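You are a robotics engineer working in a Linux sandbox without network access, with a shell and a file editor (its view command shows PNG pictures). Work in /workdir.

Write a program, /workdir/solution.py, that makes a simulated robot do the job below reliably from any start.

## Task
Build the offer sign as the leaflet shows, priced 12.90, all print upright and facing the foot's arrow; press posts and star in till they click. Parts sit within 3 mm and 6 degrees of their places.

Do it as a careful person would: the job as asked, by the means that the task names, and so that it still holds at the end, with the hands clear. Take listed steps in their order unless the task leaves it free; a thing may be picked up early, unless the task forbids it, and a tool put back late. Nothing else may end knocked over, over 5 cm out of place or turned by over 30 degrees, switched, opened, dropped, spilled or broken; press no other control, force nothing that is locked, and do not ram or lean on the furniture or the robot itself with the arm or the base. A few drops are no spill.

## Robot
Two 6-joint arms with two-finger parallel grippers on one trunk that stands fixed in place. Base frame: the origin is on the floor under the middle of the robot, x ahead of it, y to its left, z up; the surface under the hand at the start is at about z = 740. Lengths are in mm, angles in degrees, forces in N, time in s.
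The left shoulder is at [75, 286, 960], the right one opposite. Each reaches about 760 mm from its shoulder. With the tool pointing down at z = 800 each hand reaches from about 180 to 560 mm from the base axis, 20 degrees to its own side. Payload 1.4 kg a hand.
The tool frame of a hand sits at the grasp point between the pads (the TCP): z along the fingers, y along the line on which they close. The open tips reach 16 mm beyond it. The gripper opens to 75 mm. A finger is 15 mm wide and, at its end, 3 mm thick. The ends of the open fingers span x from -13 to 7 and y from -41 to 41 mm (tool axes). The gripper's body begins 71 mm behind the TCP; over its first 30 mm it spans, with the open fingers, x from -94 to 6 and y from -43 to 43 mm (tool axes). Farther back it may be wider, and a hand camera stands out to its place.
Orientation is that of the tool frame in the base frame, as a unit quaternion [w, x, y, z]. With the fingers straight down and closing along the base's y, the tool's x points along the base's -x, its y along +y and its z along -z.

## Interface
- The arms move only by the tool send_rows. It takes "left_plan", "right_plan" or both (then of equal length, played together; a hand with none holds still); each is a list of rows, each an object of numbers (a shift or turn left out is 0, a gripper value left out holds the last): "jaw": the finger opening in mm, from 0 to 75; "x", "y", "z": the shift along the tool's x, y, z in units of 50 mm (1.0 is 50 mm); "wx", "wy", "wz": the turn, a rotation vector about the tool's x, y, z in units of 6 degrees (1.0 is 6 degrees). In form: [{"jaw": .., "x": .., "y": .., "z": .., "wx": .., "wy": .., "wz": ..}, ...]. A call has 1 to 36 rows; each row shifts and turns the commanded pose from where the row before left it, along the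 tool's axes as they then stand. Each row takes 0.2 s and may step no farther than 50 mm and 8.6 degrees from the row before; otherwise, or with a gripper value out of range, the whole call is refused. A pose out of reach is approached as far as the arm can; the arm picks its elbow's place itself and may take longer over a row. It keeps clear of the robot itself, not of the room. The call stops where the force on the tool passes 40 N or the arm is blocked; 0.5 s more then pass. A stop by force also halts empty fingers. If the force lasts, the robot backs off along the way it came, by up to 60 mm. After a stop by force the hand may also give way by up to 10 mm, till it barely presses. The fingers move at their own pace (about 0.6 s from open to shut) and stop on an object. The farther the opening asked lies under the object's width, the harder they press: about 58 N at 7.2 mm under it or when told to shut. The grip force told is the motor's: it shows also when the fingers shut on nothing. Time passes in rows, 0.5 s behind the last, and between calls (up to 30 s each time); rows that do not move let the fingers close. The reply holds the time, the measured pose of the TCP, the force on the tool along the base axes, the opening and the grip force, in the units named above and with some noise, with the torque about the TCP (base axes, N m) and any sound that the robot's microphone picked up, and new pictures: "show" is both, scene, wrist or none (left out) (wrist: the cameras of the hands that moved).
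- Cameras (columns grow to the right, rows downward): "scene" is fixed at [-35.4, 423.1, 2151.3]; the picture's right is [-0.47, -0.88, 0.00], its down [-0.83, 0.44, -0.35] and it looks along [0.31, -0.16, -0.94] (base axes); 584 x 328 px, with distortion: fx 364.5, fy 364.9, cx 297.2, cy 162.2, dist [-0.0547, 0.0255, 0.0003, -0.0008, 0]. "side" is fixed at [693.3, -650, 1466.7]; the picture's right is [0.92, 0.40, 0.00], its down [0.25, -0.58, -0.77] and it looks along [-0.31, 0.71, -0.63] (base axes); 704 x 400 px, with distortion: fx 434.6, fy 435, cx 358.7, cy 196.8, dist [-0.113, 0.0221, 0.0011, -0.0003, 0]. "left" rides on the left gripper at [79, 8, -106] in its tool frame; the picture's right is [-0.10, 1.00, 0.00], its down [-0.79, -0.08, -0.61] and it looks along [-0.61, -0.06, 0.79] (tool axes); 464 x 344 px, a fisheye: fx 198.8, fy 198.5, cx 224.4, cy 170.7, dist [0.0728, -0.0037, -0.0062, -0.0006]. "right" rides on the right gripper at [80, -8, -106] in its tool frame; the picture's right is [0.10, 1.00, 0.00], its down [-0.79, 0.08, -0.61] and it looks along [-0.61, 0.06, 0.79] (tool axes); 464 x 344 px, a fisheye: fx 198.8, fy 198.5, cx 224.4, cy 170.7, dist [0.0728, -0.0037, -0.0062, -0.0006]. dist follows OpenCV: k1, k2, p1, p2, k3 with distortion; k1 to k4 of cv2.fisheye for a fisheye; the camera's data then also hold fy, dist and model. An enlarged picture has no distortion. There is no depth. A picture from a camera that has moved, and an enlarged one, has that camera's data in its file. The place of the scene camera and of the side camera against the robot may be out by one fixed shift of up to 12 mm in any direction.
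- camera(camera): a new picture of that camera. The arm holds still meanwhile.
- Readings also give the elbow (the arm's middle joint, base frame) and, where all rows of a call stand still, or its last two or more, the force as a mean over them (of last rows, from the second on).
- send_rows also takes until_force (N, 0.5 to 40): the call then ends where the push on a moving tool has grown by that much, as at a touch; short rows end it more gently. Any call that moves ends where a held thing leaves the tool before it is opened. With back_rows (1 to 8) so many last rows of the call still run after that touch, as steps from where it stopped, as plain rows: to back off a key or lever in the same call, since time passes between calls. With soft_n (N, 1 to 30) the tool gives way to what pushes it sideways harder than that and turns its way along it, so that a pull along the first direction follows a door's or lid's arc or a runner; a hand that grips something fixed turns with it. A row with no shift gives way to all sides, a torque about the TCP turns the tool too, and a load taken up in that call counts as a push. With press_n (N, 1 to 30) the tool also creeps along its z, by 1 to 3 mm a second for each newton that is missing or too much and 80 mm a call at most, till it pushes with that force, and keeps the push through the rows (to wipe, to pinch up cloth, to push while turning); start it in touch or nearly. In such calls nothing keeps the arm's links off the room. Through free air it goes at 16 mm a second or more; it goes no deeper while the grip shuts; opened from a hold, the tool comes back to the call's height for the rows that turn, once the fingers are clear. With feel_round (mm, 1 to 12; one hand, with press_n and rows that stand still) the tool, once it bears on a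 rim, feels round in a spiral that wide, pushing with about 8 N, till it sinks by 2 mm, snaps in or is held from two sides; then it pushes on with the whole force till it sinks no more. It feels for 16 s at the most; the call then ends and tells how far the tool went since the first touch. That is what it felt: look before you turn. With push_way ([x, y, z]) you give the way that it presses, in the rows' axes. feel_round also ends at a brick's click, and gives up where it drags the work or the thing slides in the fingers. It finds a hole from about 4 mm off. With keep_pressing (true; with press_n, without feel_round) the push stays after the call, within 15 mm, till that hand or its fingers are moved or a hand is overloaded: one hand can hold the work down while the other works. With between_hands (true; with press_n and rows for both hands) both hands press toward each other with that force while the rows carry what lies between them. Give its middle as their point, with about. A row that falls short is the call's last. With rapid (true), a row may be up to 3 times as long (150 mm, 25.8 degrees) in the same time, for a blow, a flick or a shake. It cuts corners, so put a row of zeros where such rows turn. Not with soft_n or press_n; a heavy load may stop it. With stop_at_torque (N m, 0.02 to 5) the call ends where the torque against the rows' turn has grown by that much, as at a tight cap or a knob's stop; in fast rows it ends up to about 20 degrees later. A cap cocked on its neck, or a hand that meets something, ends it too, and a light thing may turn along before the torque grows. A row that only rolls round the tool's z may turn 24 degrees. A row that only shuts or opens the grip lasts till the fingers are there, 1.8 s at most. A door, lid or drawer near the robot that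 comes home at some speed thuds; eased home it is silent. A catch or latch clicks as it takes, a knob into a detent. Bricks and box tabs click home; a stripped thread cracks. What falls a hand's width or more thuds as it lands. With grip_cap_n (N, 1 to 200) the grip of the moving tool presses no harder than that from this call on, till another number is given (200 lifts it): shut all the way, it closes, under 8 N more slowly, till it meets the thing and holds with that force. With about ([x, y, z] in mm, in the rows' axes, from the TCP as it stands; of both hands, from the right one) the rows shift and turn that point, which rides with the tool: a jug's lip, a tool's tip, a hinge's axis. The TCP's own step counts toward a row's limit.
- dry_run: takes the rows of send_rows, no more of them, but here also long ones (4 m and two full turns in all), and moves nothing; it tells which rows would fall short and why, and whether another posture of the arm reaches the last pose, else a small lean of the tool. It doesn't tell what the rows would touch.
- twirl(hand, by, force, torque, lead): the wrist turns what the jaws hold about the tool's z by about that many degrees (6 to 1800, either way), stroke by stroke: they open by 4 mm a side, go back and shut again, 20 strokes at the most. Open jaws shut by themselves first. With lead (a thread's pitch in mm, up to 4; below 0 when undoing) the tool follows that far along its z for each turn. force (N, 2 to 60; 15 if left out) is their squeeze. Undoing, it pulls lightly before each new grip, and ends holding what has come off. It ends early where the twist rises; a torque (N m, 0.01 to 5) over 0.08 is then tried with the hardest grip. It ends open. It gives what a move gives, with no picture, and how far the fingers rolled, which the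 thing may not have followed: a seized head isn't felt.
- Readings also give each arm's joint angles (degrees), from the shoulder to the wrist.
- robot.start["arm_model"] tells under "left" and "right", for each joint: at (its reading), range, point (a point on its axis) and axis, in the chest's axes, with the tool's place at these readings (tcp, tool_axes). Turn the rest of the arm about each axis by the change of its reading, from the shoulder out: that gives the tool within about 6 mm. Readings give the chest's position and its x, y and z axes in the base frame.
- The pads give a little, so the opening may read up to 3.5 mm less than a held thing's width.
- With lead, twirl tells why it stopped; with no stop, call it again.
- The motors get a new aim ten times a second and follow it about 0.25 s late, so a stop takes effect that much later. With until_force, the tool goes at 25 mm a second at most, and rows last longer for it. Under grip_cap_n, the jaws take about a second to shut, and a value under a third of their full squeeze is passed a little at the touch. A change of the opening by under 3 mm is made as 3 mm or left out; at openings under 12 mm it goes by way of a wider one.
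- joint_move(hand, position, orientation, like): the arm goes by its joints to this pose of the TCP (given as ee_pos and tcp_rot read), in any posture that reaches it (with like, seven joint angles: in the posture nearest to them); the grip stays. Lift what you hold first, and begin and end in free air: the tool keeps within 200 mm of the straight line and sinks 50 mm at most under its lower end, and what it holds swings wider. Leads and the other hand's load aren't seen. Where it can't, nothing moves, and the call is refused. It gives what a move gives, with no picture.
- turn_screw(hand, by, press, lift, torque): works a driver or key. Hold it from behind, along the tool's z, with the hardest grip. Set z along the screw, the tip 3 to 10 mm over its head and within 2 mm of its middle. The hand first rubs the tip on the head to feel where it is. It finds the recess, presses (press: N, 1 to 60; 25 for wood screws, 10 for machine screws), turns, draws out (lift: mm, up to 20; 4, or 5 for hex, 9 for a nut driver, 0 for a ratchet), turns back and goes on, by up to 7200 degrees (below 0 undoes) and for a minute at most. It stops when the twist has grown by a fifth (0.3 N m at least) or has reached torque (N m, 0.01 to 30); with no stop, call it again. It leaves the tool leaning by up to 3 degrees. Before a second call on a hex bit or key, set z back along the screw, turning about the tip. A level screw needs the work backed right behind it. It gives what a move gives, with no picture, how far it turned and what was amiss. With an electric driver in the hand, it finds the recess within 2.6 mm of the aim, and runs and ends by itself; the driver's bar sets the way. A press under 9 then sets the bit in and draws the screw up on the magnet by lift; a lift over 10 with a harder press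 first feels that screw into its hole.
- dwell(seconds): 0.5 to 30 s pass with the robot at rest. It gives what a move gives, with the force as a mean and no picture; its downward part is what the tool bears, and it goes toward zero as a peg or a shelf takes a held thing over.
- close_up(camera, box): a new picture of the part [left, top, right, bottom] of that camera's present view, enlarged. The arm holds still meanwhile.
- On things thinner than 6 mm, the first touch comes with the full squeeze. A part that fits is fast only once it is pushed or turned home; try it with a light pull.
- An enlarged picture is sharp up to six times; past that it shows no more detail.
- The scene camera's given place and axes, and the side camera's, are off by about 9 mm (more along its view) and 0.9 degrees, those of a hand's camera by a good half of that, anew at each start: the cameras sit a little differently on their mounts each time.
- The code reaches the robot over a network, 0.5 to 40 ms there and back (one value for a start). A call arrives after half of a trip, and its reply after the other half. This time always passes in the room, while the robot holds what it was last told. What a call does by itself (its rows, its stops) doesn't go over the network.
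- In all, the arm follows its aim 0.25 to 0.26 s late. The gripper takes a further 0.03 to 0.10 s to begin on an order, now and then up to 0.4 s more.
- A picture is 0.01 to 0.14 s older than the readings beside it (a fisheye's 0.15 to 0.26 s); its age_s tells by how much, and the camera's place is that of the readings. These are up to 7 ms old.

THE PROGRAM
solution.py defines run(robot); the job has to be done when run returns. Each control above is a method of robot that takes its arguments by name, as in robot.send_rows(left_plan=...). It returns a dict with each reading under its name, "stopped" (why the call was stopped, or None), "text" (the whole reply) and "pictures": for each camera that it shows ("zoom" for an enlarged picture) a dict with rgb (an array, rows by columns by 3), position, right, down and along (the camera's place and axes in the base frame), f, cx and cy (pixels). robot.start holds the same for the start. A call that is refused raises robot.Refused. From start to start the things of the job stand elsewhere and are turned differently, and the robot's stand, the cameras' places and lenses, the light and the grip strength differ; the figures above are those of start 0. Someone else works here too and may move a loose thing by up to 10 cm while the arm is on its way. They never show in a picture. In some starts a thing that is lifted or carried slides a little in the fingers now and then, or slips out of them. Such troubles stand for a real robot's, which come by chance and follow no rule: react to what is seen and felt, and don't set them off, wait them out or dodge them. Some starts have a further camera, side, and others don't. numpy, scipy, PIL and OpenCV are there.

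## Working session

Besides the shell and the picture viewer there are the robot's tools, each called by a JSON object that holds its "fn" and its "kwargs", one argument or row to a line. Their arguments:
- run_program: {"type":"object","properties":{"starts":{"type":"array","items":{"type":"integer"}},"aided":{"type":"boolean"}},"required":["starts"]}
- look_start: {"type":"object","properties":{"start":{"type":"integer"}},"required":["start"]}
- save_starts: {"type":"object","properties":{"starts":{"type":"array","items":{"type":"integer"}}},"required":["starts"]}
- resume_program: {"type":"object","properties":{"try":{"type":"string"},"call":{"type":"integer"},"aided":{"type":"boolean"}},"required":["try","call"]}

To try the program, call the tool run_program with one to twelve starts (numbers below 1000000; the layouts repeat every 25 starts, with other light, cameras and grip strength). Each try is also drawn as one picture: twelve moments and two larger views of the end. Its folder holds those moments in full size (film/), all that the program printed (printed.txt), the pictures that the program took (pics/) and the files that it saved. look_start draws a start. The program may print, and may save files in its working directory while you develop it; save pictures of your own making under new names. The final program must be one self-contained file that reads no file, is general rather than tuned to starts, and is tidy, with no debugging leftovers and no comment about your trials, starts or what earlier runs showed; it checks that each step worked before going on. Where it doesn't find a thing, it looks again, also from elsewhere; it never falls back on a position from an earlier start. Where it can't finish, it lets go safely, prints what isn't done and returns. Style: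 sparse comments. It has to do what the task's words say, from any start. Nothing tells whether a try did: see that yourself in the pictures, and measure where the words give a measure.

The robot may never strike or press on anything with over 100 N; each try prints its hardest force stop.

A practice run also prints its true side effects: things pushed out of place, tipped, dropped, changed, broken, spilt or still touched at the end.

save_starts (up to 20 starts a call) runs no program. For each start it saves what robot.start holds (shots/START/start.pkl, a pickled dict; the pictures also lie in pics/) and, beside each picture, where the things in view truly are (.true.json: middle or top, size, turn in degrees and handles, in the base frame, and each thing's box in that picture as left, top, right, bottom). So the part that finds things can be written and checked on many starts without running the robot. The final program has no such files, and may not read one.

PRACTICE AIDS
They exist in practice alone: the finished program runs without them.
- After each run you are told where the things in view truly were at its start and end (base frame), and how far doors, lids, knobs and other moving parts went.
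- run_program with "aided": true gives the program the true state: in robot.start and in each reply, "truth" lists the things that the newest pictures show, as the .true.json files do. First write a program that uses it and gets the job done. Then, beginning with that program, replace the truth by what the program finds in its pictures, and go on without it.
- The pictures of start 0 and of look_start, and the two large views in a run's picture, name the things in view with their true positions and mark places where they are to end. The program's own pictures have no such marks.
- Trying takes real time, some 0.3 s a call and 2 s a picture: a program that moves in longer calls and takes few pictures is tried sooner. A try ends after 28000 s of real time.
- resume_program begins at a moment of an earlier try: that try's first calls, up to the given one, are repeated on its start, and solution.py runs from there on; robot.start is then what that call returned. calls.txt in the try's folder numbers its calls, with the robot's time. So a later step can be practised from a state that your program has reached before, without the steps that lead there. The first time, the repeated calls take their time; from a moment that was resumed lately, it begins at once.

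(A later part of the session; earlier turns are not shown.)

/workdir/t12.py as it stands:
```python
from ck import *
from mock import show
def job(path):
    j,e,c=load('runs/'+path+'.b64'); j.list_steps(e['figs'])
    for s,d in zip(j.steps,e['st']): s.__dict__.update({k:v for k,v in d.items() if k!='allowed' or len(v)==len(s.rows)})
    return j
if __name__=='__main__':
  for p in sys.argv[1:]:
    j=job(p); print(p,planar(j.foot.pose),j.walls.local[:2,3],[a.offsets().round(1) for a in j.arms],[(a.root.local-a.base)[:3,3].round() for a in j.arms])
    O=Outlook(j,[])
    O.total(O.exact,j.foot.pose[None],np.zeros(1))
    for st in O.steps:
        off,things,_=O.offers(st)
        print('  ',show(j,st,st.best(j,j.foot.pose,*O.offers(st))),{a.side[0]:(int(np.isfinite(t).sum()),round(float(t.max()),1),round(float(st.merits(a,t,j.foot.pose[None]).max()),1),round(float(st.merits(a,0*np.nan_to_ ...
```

```bash
cd /workdir && cat t30.py && diff -r src src_060 | head -300
```

```text
from t12 import *
log=print
j=job('064_start318/ck_0470_hull02')
step=j.undone()[0]; part=step.part; print(part.name, part in j.things)
part.local=laid(part.shape,part.local); print(apply(part.pose,middle_of(part.shape)))
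r=Relay(j,step); w=r.lift(j.arms); print(w and (w.merit,w.index,w.arm.side))
if w is None: best_raking(j,part,r.holds)
j=job('064_start316/ck_1120_hull10')
step=j.undone()[0]; part=step.part; print(part.name, apply(part.pose,middle_of(part.shape)))
r=Relay(j,step); w=r.lift(j.arms); print(w and (w.merit,w.index,w.arm.side))
arm=j.arms[1]
q0=np.array([53.9,68,55,60,1,2.6])
for z in (0,):
    G=shift(z=45)@part.pose@r.holds[68]
    for it in range(8):
        c=j.clearance(arm,arm.posture(G),30,things=j.without(part))[0]
        if c>=15: break
        inward = (arm.base - G)[:3, 3] * [1, 1, 0]
        ways = [EZ, 0.7 * (EZ + inward / norm(inward))]
        here, higher = j.clearance(arm, arm.posture(np.array([G, shift(z=25) @ G])),30,things=j.without(part))
        if higher < min(here - 3, 8): ways += [apply(turn(z=yaw), (0.95, 0, 0.3)) for yaw in range(0, 360, 30)]
        ways = np.array([[shift(*d * way) @ G for d in (12, 25)] for way in ways])
        free = [j.clearance(arm, q,30,things=j.without(part)).sum() + 5 * min(room(q[1]), 0) for q in arm.posture(ways)]
        print(G[:3,3].round(),'here %.1f higher %.1f'%(here,higher),len(ways),np.argmax(free),np.round(free))
        G=ways[np.argmax(free),1]
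    print('end',c,G[:3,3])
diff -r src/g_plan.py src_060/g_plan.py
270,271c270
<                 poses = many(lambda back: G[k] @ shift(z=-back), backs)
<                 free = np.min([hand_gaps(poses, opening - shut, things) for shut in (0, SPARE / 2, SPARE)], axis=0) > -0.3
---
>                 free = hand_gaps(many(lambda back: G[k] @ shift(z=-back), backs), opening, things) > -0.3
277,278c276
<                     overhead = hand_gaps(many(lambda z: shift(z=z) @ G[k], range(45, 170, 15)), opening, things).min() < 3
<                     options.append(Way(merit[k] + leeway(gap) - 0.3 * back - 10 * overhead, arm, k, take, take, None, None, 0))
---
>                     options.append(Way(merit[k] + leeway(gap) - 0.3 * back, arm, k, take, take, None, None, 0))
340,341c338
<     rays = (body[:, None] + around((0, 0, 0), 3) - above).reshape(-1, 3)
<     rays /= np.linalg.norm(rays, axis=1)[:, None]
---
>     rays = (body[:, None] + around((0, 0, 0), 3) - above).reshape(-1, 3) / 5000
343,345c340,341
<     level, top = (tops.min(1) > TABLE) & (np.ptp(tops, axis=1) < 7), tops.max(1)
<     j, k = cell.rng.choice(np.flatnonzero(top > TABLE), count), cell.rng.choice(np.argsort(-gain)[:40], count)
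<     spots, hold = np.c_[body[j, :2], top[j]], 12 * level[j] - (top[j] - top[j].min()) / 4
---
>     spots = np.c_[body[:, :2], tops.max(1)][(tops.min(1) > TABLE) & (np.ptp(tops, axis=1) < 7) | (np.arange(len(body)) == body[:, 2].argmax())]
>     spots, k = cell.rng.choice(spots, count), cell.rng.choice(np.argsort(-gain)[:40], count)
350c346
<     worth = gain[k] / 3 + hold - np.abs(leans[:, 1:]).sum(1) / 15 - np.linalg.norm(spots - body.mean(0), axis=1) / 10
---
>     worth = gain[k] / 3 - np.abs(leans[:, 1:]).sum(1) / 15 - np.linalg.norm(spots - body.mean(0), axis=1) / 10
diff -r src/h_job.py src_060/h_job.py
127,129c127,128
<         block, figures = self.blocks[1], {}
<         for way in ((0, -1, 1), (0, -1, 0.3), (-0.5, -1, 0.6), (0.5, -1, 1.5), (0, 1, 1), (0, 1, 0.3)):
<             points = outline(*[tile for tile in self.tiles if tile not in figures.values()])
---
>         block, figures, points = self.blocks[1], {}, outline(*self.tiles)
>         for way in ((0, -1, 1), (0.5, -1, 1.5), (-0.5, -1, 0.8), (0, 1, 1)):
diff -r src/i_build.py src_060/i_build.py
178c178
<         loose = [thing for thing in self.things if thing is self.rail and thing.parent is None and thing.pose[2, 2] > 0.99]
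---
>         loose = [self.rail] * (self.rail.parent is None and self.rail not in self.fallen)
diff -r src/j_rescue.py src_060/j_rescue.py
236,238d235
<                 here, higher = self.clearance(arm, arm.posture(np.array([G, shift(z=25) @ G])))
<                 if higher < min(here - 3, 8):  # something is overhead
<                     ways += [apply(turn(z=yaw), (0.95, 0, 0.3)) for yaw in range(0, 360, 30)]
```

```bash
cd /workdir && cat src/g_plan.py
```

```text
# ---------------------------------------------------------------- how to take each part and bring it to its seat

PAD = np.array([-1.0, 0, 8])
SPARE = 18
CLICK_FORCE = 23


def grips(xs, zs, pitches, yaws=(0, 180)):
    """Hand poses, in a part's axes, that bring the middle of the pads to these places."""
    return many(lambda x, z, pitch, yaw: tool((x, 0, z), yaw, pitch) @ shift(*-PAD), xs, zs, pitches, yaws)


def edge_grips(xs, z):
    """Those that close on a part's top and bottom."""
    return shift(z=z) @ turn(x=90) @ grips(xs, [0], ACROSS + 90)


def width_in(grip, size):
    return float(np.round(np.abs(grip[:3, 1]) @ size))


def slant(G):
    """How far the fingers point from straight down."""
    return np.arccos(np.clip(-G[..., 2, 2], -1, 1)) / DEG


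def turns(shape, *vectors):
    return [turn(*v, about=shape.boxes[0][0]) for v in ((0, 0, 0), *vectors)]


class Kind(NamedTuple):
    grips: np.ndarray  # those that it can be put in with
    spare: np.ndarray  # others, for a part that has fallen
    turns: list  # that leave its outline much the same
    size: tuple  # between the pads, along each axis
    end: tuple  # half sizes of the end that enters
    lean: tuple  # how far one corner of that end is dipped to lead the way, along x and y
    aside: tuple  # how far from the walls that corner is set down
    rolls: tuple  # how far askew the fingers may take it, if it stands out of reach otherwise
    weight: float
    clicks: bool = False
    jams: bool = False  # whether it slides down the posts' grooves


ROLLS, YAWS, FLIPS = (0, -3, 3, -6, 6, -9, 9, -13, 13), (0, 90, 180, 270), 180 * np.eye(3)
ACROSS, BELOW = np.r_[-120:-59:15, 60:121:15], (150, 180, 210)
POST_KIND = Kind(
    grips([0], (70, 95, 120, 145, 172), (0, 15, 30, 45, 58, 70, 82), YAWS),
    grips([0], (45, 70, 95, 120, 145), np.r_[-135:-44:15, 90:136:15], YAWS),
    turns(POST, FLIPS[0], (0, 0, 90), (127.279, 127.279, 0)), (24, 18, 0), (12, 9), (6, 8), (4, 4), (0,), 1.6, True)
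SLAT_KIND = Kind(
    grips((-60, -50, -40, -20, 0, 20, 40, 50, 60), [32], range(-40, 41, 10)),
    np.r_[edge_grips((-60, 0, 60), 21), grips((-60, 0, 60), [10], BELOW), grips((-88, 88), [21], ACROSS)],
    turns(NAME, *FLIPS), (0, 5, 42), (99.5, 0), (2.5, 0), (2.5, 0), ROLLS, 0.5, jams=True)
CASSETTE_KIND = SLAT_KIND._replace(
    grips=np.r_[grips(range(-10, 31, 5), [14], range(-15, 16, 5), [180]), grips(range(-30, 11, 5), [14], range(-15, 16, 5), [0])],
    spare=np.r_[edge_grips(POCKETS, 11), grips((-45, 45), [10], BELOW)], turns=turns(CASSETTE, FLIPS[2]), size=(0, 18, 22), weight=0.9)
TILE_KIND = Kind(
    grips((-7, 0, 7), [58.5], (-35, -25, -12, 0, 12, 20, 25, 32)),
    np.r_[grips([0], (10, 32, 54), ACROSS, (90, 270)), grips([0], [5.5], BELOW), grips((-11, 11), (12, 52), ACROSS)],
    turns(TILE, *FLIPS), (38, 5, 0), (19, 2.5), (3, 12), (2.6, 2.6), ROLLS, 0.1)
RAIL_KIND = Kind(
    grips((-30, 0, 30), [12.5], range(-30, 31, 10)),
    np.r_[edge_grips((-70, -35, 0, 35, 70), 9), grips((-60, 0, 60), [6], BELOW), grips((-60, 60), [12.5], (-30, 0, 30))],
    turns(RAIL, (90, 0, 0), FLIPS[0], (-90, 0, 0)), (0, 22, 18), (0, 0), (0, 0), (0, 0), range(-28, 29, 4), 1.0)
STAR_KIND = Kind(
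    grips([0], (52, 64), range(-60, 61, 10)),
    np.r_[grips([0], [7], ACROSS, (90, 270)), grips([0], [8], BELOW), grips((-20, 20), [STAR_MIDDLE], ACROSS)],
    turns(STAR), (30, 5, 0), (15, 2.5), (5, 12), (4, 2.6), ROLLS, 0.2, True)


def pinches(shape, grip):
    """Whether the ends of the pads still lie on a part."""
    P = apply(grip, [(x, 0, z) for x in (-6, -1, 4) for z in (13.2, 8)])
    boxes = [(middle, half + 15 * np.abs(grip[:3, 1])) for middle, half in shape.boxes if half.max() > 10]
    return box_gap(P, np.eye(4), boxes).min() < 0


def leaned(kind, corner, height, aside=1.0, lean=1.0):
    """A part's pose over the mouth that it enters, with the leading corner at this height."""
    (x, y), (along, across) = corner * kind.aside * aside, corner * kind.lean * lean
    return shift(-x, -y, height) @ turn(-across, along, about=np.r_[corner * kind.end, 0])


def ease(degrees):
    """The worth of being this far from the joints' limits."""
    return np.where(degrees < -1, -np.inf, np.minimum(degrees, 14) / 2 - 1.5 * np.maximum(4 - degrees, 0))


def leeway(gap):
    """The worth of a gap round the hand."""
    return np.where(gap < 1, -np.inf, np.minimum(gap, 10) / 2 - np.maximum(4 - gap, 0))


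def backed(G, distance, along_fingers):
    return G @ shift(z=-distance) if along_fingers else shift(z=distance) @ G


def clear_of(thing, G, least, along_fingers):
    """The hand backed from G till the thing is no longer between its fingers."""
    poses = np.array([backed(G, distance, along_fingers) for distance in range(least, 130, 10)])
    return poses[np.argmax(np.r_[hand_gaps(poses[:-1], 0, [thing]) > 8, True])]


def hidden(M, kind, G, things):
    """The share of a part's end that these things hide from the camera of the hand at G."""
    eye = apply(G, (80, 0, -106))
    d = apply(M, [(x * kind.end[0], y, z) for x in (-0.8, 0, 0.8) for y in (-4, 4) for z in (8, 20)]) - eye
    length = np.linalg.norm(d, axis=1)
    return np.mean(cast(eye, d / length[:, None], things)[0] < length - 12)


class Way(NamedTuple):
    merit: float
    arm: Arm
    index: int  # of the grip
    take: np.ndarray  # the hand in the part's axes as it takes it
    grip: np.ndarray  # and as it holds it
    seat: np.ndarray  # the part in the foot's axes
    corner: np.ndarray
    short: float  # how far over the seat the hand has to stop


class Step:
    """One part's place in the sign, and every way in which a hand can put it there."""

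    def __init__(self, part, kind, seats, mouth, built, mark=None):
        self.part, self.kind, self.depth, self.built, self.mark = part, kind, mouth - seats[0][2, 3], built, mark
        self.sideways, self.way, self.entered, self.done = kind is POST_KIND, None, False, False
        self.rise, self.push, self.misses, self.pressed = 36 if self.sideways else 28, 0.3, 0, 0
        corners = np.array(list(itertools.product(*[(-1.0, 1.0) if lean else (0.0,) for lean in kind.lean])))
        self.lane = [(0, 40 if kind.clicks else 25)]
        if kind is TILE_KIND:  # it comes down clear of its neighbour, and leads with the corner by the ear or the decimal point
            x = seats[0][0, 3]
            corners = corners[corners[:, 0] == np.sign(x) * np.sign(abs(x) - 45)]
            self.lane = [(-np.sign(x) * 6, height) for height in (62, 24)]
        alone = [Frame('part', flat(0, 0, 0, TABLE + 300), part.shape)]
        heights = np.r_[0:60:3, 60:self.depth:10]
        self.rows, self.keys, self.values = [], [], []
        for index, grip in enumerate(kind.grips):
            width = width_in(grip, kind.size)
            own = hand_gaps(alone[0].pose @ grip, width + 12, alone, 12.5)
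            for seat in seats if own >= 2 else ():
                S = flat(0, 0, 0) @ seat
                others = [f for f in built if f.shape is not part.shape or norm((f.pose - S)[:3, 3]) > 1]
                lowered = many(lambda z: S @ shift(z=z) @ grip, heights[heights <= self.depth])
                down = np.minimum(hand_gaps(lowered, width + 12, others), hand_gaps(lowered, width, others))
                first = np.flatnonzero(np.r_[True, down < min(down[-1], 4)])[-1]
                if down[-1] < 1 or heights[first] > (54 if self.depth > 100 else 0):
                    continue
                for corner in corners:
                    keys = np.array([S @ shift(x, 0, self.depth) @ leaned(kind, corner, z) @ grip for x, z in (self.lane[0], (0, -3))]
                                    + [S @ shift(z=heights[first]) @ grip])
                    gap = min(hand_gaps(keys, width, others).min(), down[first:].min(), own + 2)
                    self.rows.append((index, seat, corner, heights[first]))
                    self.keys.append(shift(z=-TABLE) @ keys)
                    self.values.append(leeway(gap) - (heights[first] / 19) ** 2 - 8 * hidden(keys[1] @ inv(grip), kind, keys[1], others))
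        self.keys, self.allowed = np.array(self.keys), np.ones(len(self.rows), bool)
        self.indices, self.seats = (np.array([row[k] for row in self.rows]) for k in (0, 1))
        pads, pitches = spread(kind.grips, PAD[None])[:, 0], slant(kind.grips)
        self.values = self.values - (0.03 * pitches + 0.03 * np.abs(pads[:, 0]) + 0.03 * pads[:, 2])[self.indices]

    def corner(self):
        """The part's corner that leads the way."""
        return np.r_[self.way.corner * self.kind.end, 0]

    def takes(self, cell, arm, things):
        """For each grip, how well this arm can take the part where it stands, and the hand's pose for it."""
        kind, here, worth = self.kind, self.part.pose, np.full(len(self.kind.grips), -np.inf)
        if self.part.parent in cell.hands():
            worth[self.way.index:self.way.index + 1] = 12 if arm.held is self.part else -np.inf
            return worth, kind.grips
        rolls = np.array([0] if self.entered else kind.rolls)
        takes = np.array([[turn(x=roll, about=apply(grip, PAD)) @ grip for roll in rolls] for grip in kind.grips])
        G = here @ takes
        q = arm.posture(np.stack([G, backed(G, self.rise, self.sideways), shift(z=self.rise) @ G], axis=2))
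        merit = ease(room(q).min(-1) + 3) - (0.15 * abs(rolls) if kind is RAIL_KIND else 0.5 * abs(rolls) + 0.05 * rolls ** 2)
        best = merit.argmax(1)
        for k in np.unique(self.indices):
            for r in np.argsort(-merit[k])[:5]:
                if merit[k, r] + 5 > worth[k]:
                    gap = cell.clearance(arm, q[k, r], width_in(kind.grips[k], kind.size) + SPARE, things=things, alone=True).min()
                    if merit[k, r] + leeway(gap) > worth[k]:
                        worth[k], best[k] = merit[k, r] + leeway(gap), r
        return worth, takes[np.arange(len(best)), best]

    def merits(self, arm, taking, feet):
        """For each pose of the foot, the merit of each row."""
        static = self.values + taking[self.indices]
        merits, rows = np.full((len(feet), len(static)), -np.inf), np.flatnonzero(np.isfinite(static) & self.allowed)
        for k in range(0, len(feet) if len(rows) else 0, 100):
            q = arm.posture(feet[k:k + 100, None, None] @ self.keys[rows][:, 2 * self.entered::2])
            merits[k:k + 100, rows] = static[rows] + ease(room(q).min(-1))
            if self.kind.clicks:
                lack = np.maximum(CLICK_FORCE - arm.strength(q[:, :, -1], (feet[k:k + 100, None] @ self.seats[rows])[..., :3, 3]), 0)
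                merits[k:k + 100, rows] -= lack ** 2 if self.entered else np.minimum(lack, 2)
        return merits

    def best(self, cell, foot, offers, things, crowded=False):
        """The best way that is also clear of these things, given each arm's takes; or None.

        crowded: the takes have yet to be checked against the sign."""
        best = None
        into_sign = flat(0, 0, 0) @ inv(foot)
        for arm, (taking, takes) in offers.items():
            taking, k = taking.copy(), np.flatnonzero(np.isfinite(taking))
            if crowded and len(k) and norm((self.part.pose - foot)[:2, 3]) < 450:
                P, r = arm.balls(arm.posture(self.part.pose @ takes[k]), 40)
                taking[k] += leeway(gaps(apply(into_sign, P), r, self.built, 30, 0) / 2.5) - 5
            merits = self.merits(arm, taking, foot[None])[0]
            for k in np.argsort(-merits)[:40]:
                if merits[k] + 5 > (best.merit if best else -np.inf):
                    index, seat, corner, short = self.rows[k]
                    q = arm.posture(foot @ self.keys[k][2 * self.entered:])
                    P, r = arm.balls(q)
                    links = gaps(apply(into_sign, P[:, r > 35]), r[r > 35], self.built)
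                    merit = merits[k] + leeway(min(cell.clearance(arm, q, 30, things=things, alone=True).min() / 2.5, links.min()))
                    if self.entered and self.kind.clicks:
                        merit -= 20 * (arm.stand_gap(q + arm.strain(-20 * EZ, (foot @ seat)[:3, 3], q=q))[0] < -5)
                    if merit > (best.merit if best else -np.inf):
                        best = Way(merit, arm, index, takes[index], self.kind.grips[index], seat, corner, short)
        return best


class Relay:
    """Every grip on a step's part, and the ways from one to another by passing it between the hands."""

    def __init__(self, cell, step):
        self.cell, self.step, kind = cell, step, step.kind
        self.holds = np.r_[kind.grips, kind.spare]
        self.widths = np.array([width_in(hold, kind.size) for hold in self.holds])
        alone = Frame('part', shift(z=2000), step.part.shape)
        own = np.array([hand_gaps(alone.pose @ hold, width + SPARE, [alone]) for hold, width in zip(self.holds, self.widths)])
        off_middle = np.linalg.norm(spread(self.holds, PAD[None])[:, 0] - middle_of(alone.shape), axis=1)
        self.sound = leeway(2 * own) - 5 - 0.03 * kind.weight * off_middle
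        balls = [hand_beads(width + SPARE)[::4] for width in self.widths]
        self.balls = [np.c_[apply(hold, b[:, :3]), b[:, 3]] for hold, b in zip(self.holds, balls)]
        self.all_balls, self.starts = np.concatenate(self.balls), np.cumsum([0] + [len(b) for b in balls[:-1]])
        passes = np.array([self.passes(b) for b in self.balls])
        things = cell.without(step.part, *cell.family(cell.foot))
        direct = {arm: np.full(len(self.holds), -np.inf) for arm in cell.arms}
        for arm, k in itertools.product(cell.arms, np.unique(step.indices)):
            taking = np.where(np.arange(len(kind.grips)) == k, 12, -np.inf)
            way = step.best(cell, cell.foot.pose, {arm: (taking, kind.grips)}, things)
            direct[arm][k] = way.merit if way else -np.inf
        self.direct = self.values = direct
        for _ in range(3):
            self.values = {arm: np.maximum(direct[arm], (passes + self.values[cell.other(arm)]).max(1) - 25) for arm in cell.arms}

    def passes(self, balls):
        """The worth of each grip for one hand while the other fills these balls."""
        between = (cdist(balls[:, :3], self.all_balls[:, :3]) - balls[:, 3:]).min(0) - self.all_balls[:, 3]
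        return 2 * leeway((np.minimum.reduceat(between, self.starts) - 10) / 2.5) - 10 + self.sound

    def nearest(self, hold):
        """The number of the grip that is most like this one, and how far off it is."""
        off = [norm(delta(known, hold)) for known in self.holds]
        return int(np.argmin(off)), min(off)

    def lift(self, arms):
        """The best way to take the part up from where it lies, or None."""
        cell, part, options = self.cell, self.step.part, []
        things = cell.without(part)
        for arm in arms:
            G = part.pose @ self.holds
            q = arm.posture(np.stack([G, G @ shift(z=-40), shift(z=25) @ G], axis=1))
            merit = ease(room(q).min(1) + 1) + self.sound + np.maximum(self.values[arm], -90) / 3 - 0.05 * slant(G)
< truncated lines 268-301 >
...[0]:
                    best = total, q[i, 0], Way(total, taker, ks[j], self.holds[ks[j]], self.holds[ks[j]], None, None, 0)
        return best[1:] if best[2] else None


def tips_on(spot, *lean):
    return tool(spot, *lean) @ shift(1, 0, -16)


def best_push(cell, part):
    """The arm and its touch that best press down the higher end of a part between the posts, or None."""
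    high, top = np.sign((inv(cell.foot.pose) @ part.pose)[2, 0]), 2 * part.shape.boxes[0][0][2]
    leans = np.array(list(itertools.product((15, 30, 45, 60), (75, 90, 105, 255, 270, 285), range(-30, 46, 15), range(-30, 31, 10))))
    touches, options = np.array([tips_on((high * x, 0, top), *lean) for x, *lean in leans]), []
    for arm in cell.arms:
        q = arm.posture(np.stack([shift(z=z) @ part.pose @ touches for z in (0, 40)], axis=1))
        merit = ease(room(q).min(1)) + leans[:, 0] / 15 - np.abs(leans[:, 2:]).sum(1) / 15
        ks = np.flatnonzero(np.isfinite(merit))
        for k in ks[np.argsort(-merit[ks])[:400]]:
            gap = cell.clearance(arm, q[k], 0, things=cell.without(part), alone=True).min()
            options.append((merit[k] + 2 * leeway(gap / 2), arm, touches[k]))
    merit, *best = max(options, key=lambda option: option[0], default=(-np.inf,))
    log('== push', merit, best and (best[0].side, delta(tips_on((0, 0, top), 90), best[1])))
    return best if np.isfinite(merit) else None


def best_raking(cell, part, holds):
    """The arm, its touch on a fallen part's top, and the shift that best bring the part into the open and within reach."""
    things, body, count = cell.without(part), apply(part.pose, filling(part.shape) + middle_of(part.shape)), 16000
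    moves = many(lambda length, yaw: length * turn(z=yaw)[:3, 0], (30, 55, 85, 120, 160), range(0, 360, 15))
    gap = look_up(ground(things + [STAND], cell.table, -10), body + many(lambda t: t * moves[:, None], np.linspace(0, 1, 9)))
    gap = np.minimum(gap, 45).min(-1) + np.minimum(gap, 0).mean(-1)
    takes = np.array([G for G in laid(part.shape, part.pose) @ holds if G[2, 2] < -0.8])
    takes = many(lambda move: shift(*move) @ takes, moves)
    reach = np.min([np.linalg.norm((body.mean(0) + moves - arm.base[:3, 3])[:, :2], axis=1) for arm in cell.arms], axis=0)
    gain = gap[-1] + 3 * np.max([np.minimum(room(arm.posture(takes)), 10).max(1) for arm in cell.arms], axis=0)
    gain -= 0.2 * np.maximum(reach - 480, 0) + 0.05 * np.linalg.norm(moves, axis=1)
    gain[np.any(gap < np.minimum(gap[0], 6) - 3, axis=0)] = -np.inf
    above = body.mean(0) + 5000 * EZ
    rays = (body[:, None] + around((0, 0, 0), 3) - above).reshape(-1, 3)
    rays /= np.linalg.norm(rays, axis=1)[:, None]
    tops = above[2] - np.minimum(cast(above, rays, [part])[0], 1e4).reshape(len(body), -1) * -rays[::6, 2:]
    level, top = (tops.min(1) > TABLE) & (np.ptp(tops, axis=1) < 7), tops.max(1)
    j, k = cell.rng.choice(np.flatnonzero(top > TABLE), count), cell.rng.choice(np.argsort(-gain)[:40], count)
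    spots, hold = np.c_[body[j, :2], top[j]], 12 * level[j] - (top[j] - top[j].min()) / 4
    leans = cell.rng.uniform((0, -45, -45), (360, 48, 45), (count, 3))
    G = np.array([tips_on(spot, *lean) for spot, lean in zip(spots, leans)])
    path, options = np.repeat(G[:, None], 7, axis=1), []
    path[..., :3, 3] += np.array([0, 0, 0.25, 0.5, 0.75, 1, 1])[:, None] * moves[k, None] + np.outer([40, 3, 3, 3, 3, 3, 40], EZ)
    worth = gain[k] / 3 + hold - np.abs(leans[:, 1:]).sum(1) / 15 - np.linalg.norm(spots - body.mean(0), axis=1) / 10
    worth[np.min([hand_gaps(path[:, n], 0, things, 7) for n in (0, 1, 3, 5)], axis=0) < 1] = -np.inf
    for arm in cell.arms:
        q = arm.posture(path)
        merit = worth + ease(room(q).min(1))
        options += [(merit[n] + leeway(cell.clearance(arm, q[n], 0, things=things, alone=True).min()), arm, n)
                    for n in np.argsort(-merit)[:60]]
    merit, arm, n = max(options, key=lambda option: option[0])
    if not np.isfinite(merit):
        raise Trouble(f'no hand can get at the {part.name}')
    log('== rake', arm.side, merit, moves[k[n]], leans[n], gain[k[n]], spots[n] - body.mean(0))
    return arm, inv(part.pose) @ G[n], moves[k[n]]


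# ---------------------------------------------------------------- sliding the foot to where both arms can work on it

FOOT_FRICTION, BLOCK_FRICTION = 11.5, 2.5
SOLE = np.array(list(itertools.product(span(105, 5), span(30, 3), [0])))


class Handle(NamedTuple):
    thing: Frame
    grip: np.ndarray  # in that thing's axes
    on_foot: np.ndarray  # in the axes of what is slid
    width: float
    sideways: bool
    worth: float


def handles(cell, foot, posts):
    """The grips by which the foot can be slid: on an empty socket, or low on one of these fast posts."""
    found, sign = [], cell.family(foot)[1:]
    for grip, roll in itertools.product(grips((-SOCKET_X, SOCKET_X), [22.5], (-12, 0, 12, 24, 35, 45, 53), (0, 90, 180, 270)), (0, -9, 9)):
        rolled = turn(*roll * cross(grip[:3, 1], EZ), about=apply(grip, PAD)) @ grip
        found.append(Handle(foot, rolled, rolled, width_in(grip, (36, 30, 0)), False, 0.2 if roll else 1 + 0.1 * min(0.95, -grip[2, 2])))
    for post, grip in itertools.product(posts, grips([0], (55, 75), (45, 58, 70), (0, 90, 180, 270))):
        found.append(Handle(post, grip, inv(foot.pose) @ post.pose @ grip, width_in(grip, POST_KIND.size), True, 0.3))
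    return [h for h in found if hand_gaps(np.array([backed(foot.pose @ h.on_foot, back, h.sideways) for back in (0, 20, 40)]),
                                          h.width + SPARE, sign).min() > 2]


def footprint(shape):
    half = shape.boxes[0][1]
    x, y = np.meshgrid(span(half[0], 2 + int(half[0] / 8)), span(half[1], 2 + int(half[1] / 8)))
    edge = (np.abs(x) == half[0]) | (np.abs(y) == half[1]) | (half[1] > 20) & (np.abs(x) % 40 < 8)
    return np.c_[x[edge], y[edge], np.zeros(edge.sum())]


def ground(things, table, overhang):
    """A map of the table that tells how far off the nearest of these things is, or the edge and an overhang."""
    P = np.c_[GRID.reshape(-1, 2), np.full(GRID[..., 0].size, TABLE + 9)]
    distances = [box_gap(P, t.pose, t.shape.boxes[:1]) for t in things if t.parent is None]
    return np.min(distances + [inset(table, P) + overhang], axis=0).reshape(GRID.shape[:2])


def ground_gaps(poses, shape, distances):
    """The room round a thing that lies in each of these poses."""
    return look_up(distances, spread(poses, footprint(shape))).min(-1)


def flats(places):
    poses = spin(2, places[:, 2])
    poses[:, :2, 3], poses[:, 2, 3] = places[:, :2], TABLE
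    return poses


def planar(M):
    return np.r_[M[:2, 3], yaw_of(M)]


def effort(a, b):
    return np.hypot(np.linalg.norm((a - b)[..., :2], axis=-1), 2.0 * wrap(a - b)[..., 2])


def slide(*places):
    """Poses along straight stretches between places on the table."""
    path = [places[0]]
    for goal in places[1:]:
        d = np.r_[(goal - path[-1])[:2], wrap(goal[2] - path[-1][2])]
        path += list(path[-1] + d * np.linspace(0, 1, int(effort(goal, path[-1]) / 8) + 2)[1:, None])
    return flats(np.array(path))


def sliding_strain(arm, q, F, onward, friction=FOOT_FRICTION):
    """The joints' lead that overcomes a thing's friction on its way from one pose to the next."""
    P = apply(F, SOLE)
    v = apply(onward, SOLE) - P
    forces = friction * v / (np.linalg.norm(v, axis=1)[:, None] + 1e-6) / len(P)
    return arm.strain(forces.sum(0), F[:3, 3], cross(P - F[:3, 3], forces).sum(0) / 1000, q)


def best_stroke(cell, path, handles, things):
    """The arm and handle that take the foot farthest along a path, and how far."""
    best = (0, None, None, 0)
    for arm, handle in itertools.product([arm for arm in cell.arms if not arm.held], handles):
        q = arm.posture(np.r_[[backed(path[0] @ handle.on_foot, 40, handle.sideways)], path @ handle.on_foot])
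        count, q = np.argmin(np.r_[room(q[1:]) > np.minimum(np.arange(len(path)), 3), False]) * (room(q[0]) > -4), q[1:]
        if count > 1 and count * handle.worth > best[0]:
            aims = q[:count - 1] + [sliding_strain(arm, *a) for a in zip(q[:count - 1], path, path[1:])]
            gap = cell.clearance(arm, q[:count], handle.width + 20, things=things, alone=True)
            free = (room(aims) > -5) & (arm.stand_gap(aims) > 0)
            count = np.argmin(np.r_[np.r_[True, free] & (gap > 6), False])
            if count > 1 and count * handle.worth > best[0]:
                best = (count * handle.worth, arm, handle, count)
    return best[1:]


def can_slide(cell, path, handles, things):
    for _ in range(5):
        count = best_stroke(cell, path, handles, things)[2]
        if count == len(path) or count < 4:
            return count == len(path)
        path = path[count - 2:]
    return False


class Floor:
    """The places that the foot can be slid to, the first being where it is, and the way to each."""

    def __init__(self, cell, handles, things):
        start = planar(cell.foot.pose)
        self.distances = ground(things + [STAND], cell.table, 50)
        places = np.r_[[start], list(itertools.product(np.arange(260, 790, 17.5), np.arange(-300, 320, 17.5), range(0, 360, 10)))]
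        gap = ground_gaps(flats(places), FOOT, self.distances)
        clear = gap > np.minimum(gap[0] - 4 + effort(places, start) / 16, 15)
        places, gap = places[clear], gap[clear]
        feet = flats(places)
        holds = sum(room(arm.posture(feet @ h.on_foot)) > 6 for arm in cell.arms if not arm.held for h in handles if h.worth > 0.25)
        toll = 1 + np.maximum(40 - gap, 0) / 20 + 3 / (holds + 0.1)
        tree = KDTree(np.c_[places[:, :2], feet[:, :2, 0] * 2 / DEG])
        graph = tree.sparse_distance_matrix(tree, 33, output_type='coo_matrix')
        graph.data *= toll[graph.col]
        self.places, self.gap = places, gap
        self.length, self.previous = dijkstra(graph.tocsr(), indices=0, return_predecessors=True)

    def path(self, goal):
        nodes, corners = [goal], [0]
        while nodes[0]:
            nodes.insert(0, self.previous[nodes[0]])
        while len(nodes) > 1:
            for k in range(len(nodes) - 1, 0, -1):
                gap = ground_gaps(slide(*self.places[[nodes[0], nodes[k]]]), FOOT, self.distances)
                if gap.min() > min(self.gap[nodes[:k + 1]].min() - 3, 25):
                    break
            nodes = nodes[k:]
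            corners.append(nodes[0])
        return slide(*self.places[corners])


def want(merit, enough):
    return np.clip(enough - merit, 0, 60) ** 2 / 6


class Outlook:
    """How hard the steps that are left would be with the foot at one place or another."""

    def __init__(self, cell, loose):
        self.cell, self.steps, self.known = cell, cell.undone(), {}
        self.gone = cell.family(cell.foot) + loose
        self.posts, self.options = [step for step in self.steps if step.kind is POST_KIND], [None]
        if len(self.posts) == 2 and not self.posts[0].entered:
            parts = [step.part for step in self.posts]
            self.options = list(itertools.product([parts] if any(arm.held for arm in cell.arms) else [parts, parts[::-1]], (1, -1)))

    def share_out(self, option):
        """Settles which post comes first, and on which side."""
        for step, part, sign in zip(self.posts, option[0], (1, -1)) if option else ():
            step.part, step.allowed = part, step.seats[:, 0, 3] * sign * option[1] > 0

    def offers(self, step):
        """Each arm's takes for a step, the things that are still in the way by then, and whether the sign may be."""
        if (step, step.part) not in self.known:
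            things = self.cell.without(*self.gone, *[s.part for s in self.steps[:self.steps.index(step) + 1]])
            stays = step.part not in self.gone + [arm.held for arm in self.cell.arms]
            self.known[step, step.part] = {arm: step.takes(self.cell, arm, things) for arm in self.cell.arms}, things, stays
        return self.known[step, step.part]

    def stages(self, step):
        """Putting a part in, and pressing it home, each with its offers."""
        offers, things, stays = self.offers(step)
        if not step.entered:
            yield step, offers, things, stays
        if step.entered or step.kind.clicks:
            later = copy.copy(step)
            later.entered = True
            yield later, {arm: (np.full(len(takes), 12.0), takes) for arm, (_, takes) in offers.items()}, things, False

    def rough(self, step, feet):
        return sum(want(np.max([stage.merits(arm, taking, feet).max(1) for arm, (taking, _) in offers.items()], axis=0), 18)
                   for stage, offers, *_ in self.stages(step))

    def exact(self, step, feet):
        ways = [[stage.best(self.cell, F, *rest) for F in feet] for stage, *rest in self.stages(step)]
        return want(np.array([[way.merit if way else -np.inf for way in row] for row in ways]), 23).sum(0)

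    def total(self, rate, feet, loss):
        """Adds the steps' losses to those given, the next step's counting most; shares out the posts to suit the first place."""
        def add(loss, step):
            alive = np.argsort(loss)[:min(np.sum(loss < loss.min() + 700), 600 if step.kind is POST_KIND else len(loss))]
            more = np.full(len(feet), np.inf)
            more[alive] = rate(step, feet[alive])
            return loss + (np.maximum(more, 4 * more - 300) if step is self.steps[0] else more)

        loss = functools.reduce(add, self.steps[len(self.posts):], loss)
        either = []
        for option in self.options:
            self.share_out(option)
            either.append(functools.reduce(add, self.posts, loss))
        self.share_out(self.options[np.argmin(either, axis=0)[0]])
        return np.min(either, axis=0)

    def better_path(self, handles, things):
        """The way to a place that is better for the foot by more than the trouble of getting there, or None."""
        floor = Floor(self.cell, handles, things)
        feet = flats(floor.places)
        gap = ground_gaps(feet, FOOT, ground(things, self.cell.table, 20))
        cost = 6 + 0.025 * floor.length + 0.05 * np.maximum(60 - gap, 0) + np.where((gap < 15) | (feet[:, 0, 3] > 560), np.inf, 0)
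        cost[effort(floor.places, floor.places[0]) < 15] = np.inf
        loss, order = self.total(self.rough, feet, cost), []
        for k in np.argsort(loss)[:min(np.isfinite(loss).sum(), 2000)]:
            if len(order) < 30 and np.all(effort(floor.places[order], floor.places[k]) > 24):
                order.append(k)
        order, cost[0] = [0] + order, 0
        for k in np.argsort(self.total(self.exact, feet[order], cost[order])):
            if order[k] == 0:
                return None
            path = floor.path(order[k])
            if can_slide(self.cell, path, handles, things):
                return path
```

```bash
cd /workdir && sed -i 's/^part.local=laid(part.shape,part.local); print/print/' t30.py && timeout 500 python3 t30.py; sed -n 255,305p src/g_plan.py
```

```text
tile True
[ 467.7  -243.53  764.74]
None
== rake right 37.79552857400333 [-103.92  -60.      0.  ] [239.3  -21.2  -19.36] 62.548583972450956 [  1.15 -20.93   2.35]
star [366.9  124.99 750.11]
(np.float64(5.899295610230515), np.int64(68), 'left')
[345.  99. 811.] here 11.1 higher 8.3 2 1 [-80.  10.]
[335.  85. 829.] here 1.5 higher 0.4 2 1 [-34. -23.]
[325.  71. 846.] here -16.0 higher -17.8 2 0 [-35. -47.]
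[325.  71. 871.] here -17.8 higher -14.7 2 1 [-67. -40.]
[315.  57. 889.] here -21.0 higher -11.7 2 0 [-33. -37.]
[315.  57. 914.] here -11.7 higher -11.8 2 1 [-87. -25.]
[304.  42. 931.] here -12.2 higher 0.1 2 1 [-48.   5.]
[294.  28. 949.] here 8.2 higher 24.3 2 1 [10. 53.]
end 8.242402076721191 [284.03  13.96 966.2 ]
    def nearest(self, hold):
        """The number of the grip that is most like this one, and how far off it is."""
        off = [norm(delta(known, hold)) for known in self.holds]
        return int(np.argmin(off)), min(off)

    def lift(self, arms):
        """The best way to take the part up from where it lies, or None."""
        cell, part, options = self.cell, self.step.part, []
        things = cell.without(part)
        for arm in arms:
            G = part.pose @ self.holds
            q = arm.posture(np.stack([G, G @ shift(z=-40), shift(z=25) @ G], axis=1))
            merit = ease(room(q).min(1) + 1) + self.sound + np.maximum(self.values[arm], -90) / 3 - 0.05 * slant(G)
            for k in np.flatnonzero(np.isfinite(merit)):
                backs, opening = np.arange(0, 13.0), self.widths[k] + SPARE
                poses = many(lambda back: G[k] @ shift(z=-back), backs)
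                free = np.min([hand_gaps(poses, opening - shut, things) for shut in (0, SPARE / 2, SPARE)], axis=0) > -0.3
                back = backs[free.argmax()]
                if free.any() and pinches(part.shape, self.holds[k] @ shift(z=-back)):
                    lifted = arm.posture(G[k] @ shift(z=-back - 6))
                    gap = cell.clearance(arm, np.r_[[lifted], q[k, 1:]], opening, things=things, alone=True).min()
                    take = self.holds[k] @ shift(z=2.5 - back if back else 0)  # down till the tips touch
                    overhead = hand_gaps(many(lambda z: shift(z=z) @ G[k], range(45, 170, 15)), opening, things).min() < 3
                    options.append(Way(merit[k] + leeway(gap) - 0.3 * back - 10 * overhead, arm, k, take, take, None, None, 0))
        best = max(options, key=lambda way: way.merit, default=None)
        return best if best and np.isfinite(best.merit) else None

    def meeting(self, giver):
        """The giver's posture and the other hand's way for the best hand-over, or None."""
        cell, part, taker = self.cell, self.step.part, self.cell.other(giver)
        balls = hand_beads(round(giver.opening) + SPARE)
        balls = np.concatenate([np.c_[apply(inv(part.local) @ shift(z=-back), balls[:, :3]), balls[:, 3]] for back in (0, 25, 50)])
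        value = self.passes(balls) + self.values[taker]
        ks, q = np.argsort(-value)[:40], cell.stations(giver)
        H = giver.links(q)[-1]
        G = (H @ part.local)[:, None] @ self.holds[ks]
        Q = taker.posture(np.stack([G, G @ shift(z=-60)], axis=2))
        q = np.stack([q, giver.posture(H @ shift(z=-50))], axis=1)
        merit = value[ks] + ease(room(Q).min(-1) - 4) + (ease(room(q).min(-1) - 4) - 0.015 * (H[:, 2, 3] - TABLE))[:, None]
        best = (-np.inf, None, None)
        for i, j in zip(*np.unravel_index(np.argsort(-merit, axis=None)[:400], merit.shape)):
            if merit[i, j] + 10 > best[0]:
                (P, r), (S, s) = giver.balls(q[i], shoulder=True), taker.balls(Q[i, j], 40, shoulder=True)
                between = min(apart(P[:, r > 30], r[r > 30], S, s).min(), apart(S[:, s > 30], s[s > 30], P, r).min())
                gap = cell.clearance(taker, Q[i, j], 40, things=cell.without(part), alone=True).min()
                total = merit[i, j] + leeway(between / 4) + leeway(gap / 4)
                if total > best[0]:
                    best = total, q[i, 0], Way(total, taker, ks[j], self.holds[ks[j]], self.holds[ks[j]], None, None, 0)
        return best[1:] if best[2] else None
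```

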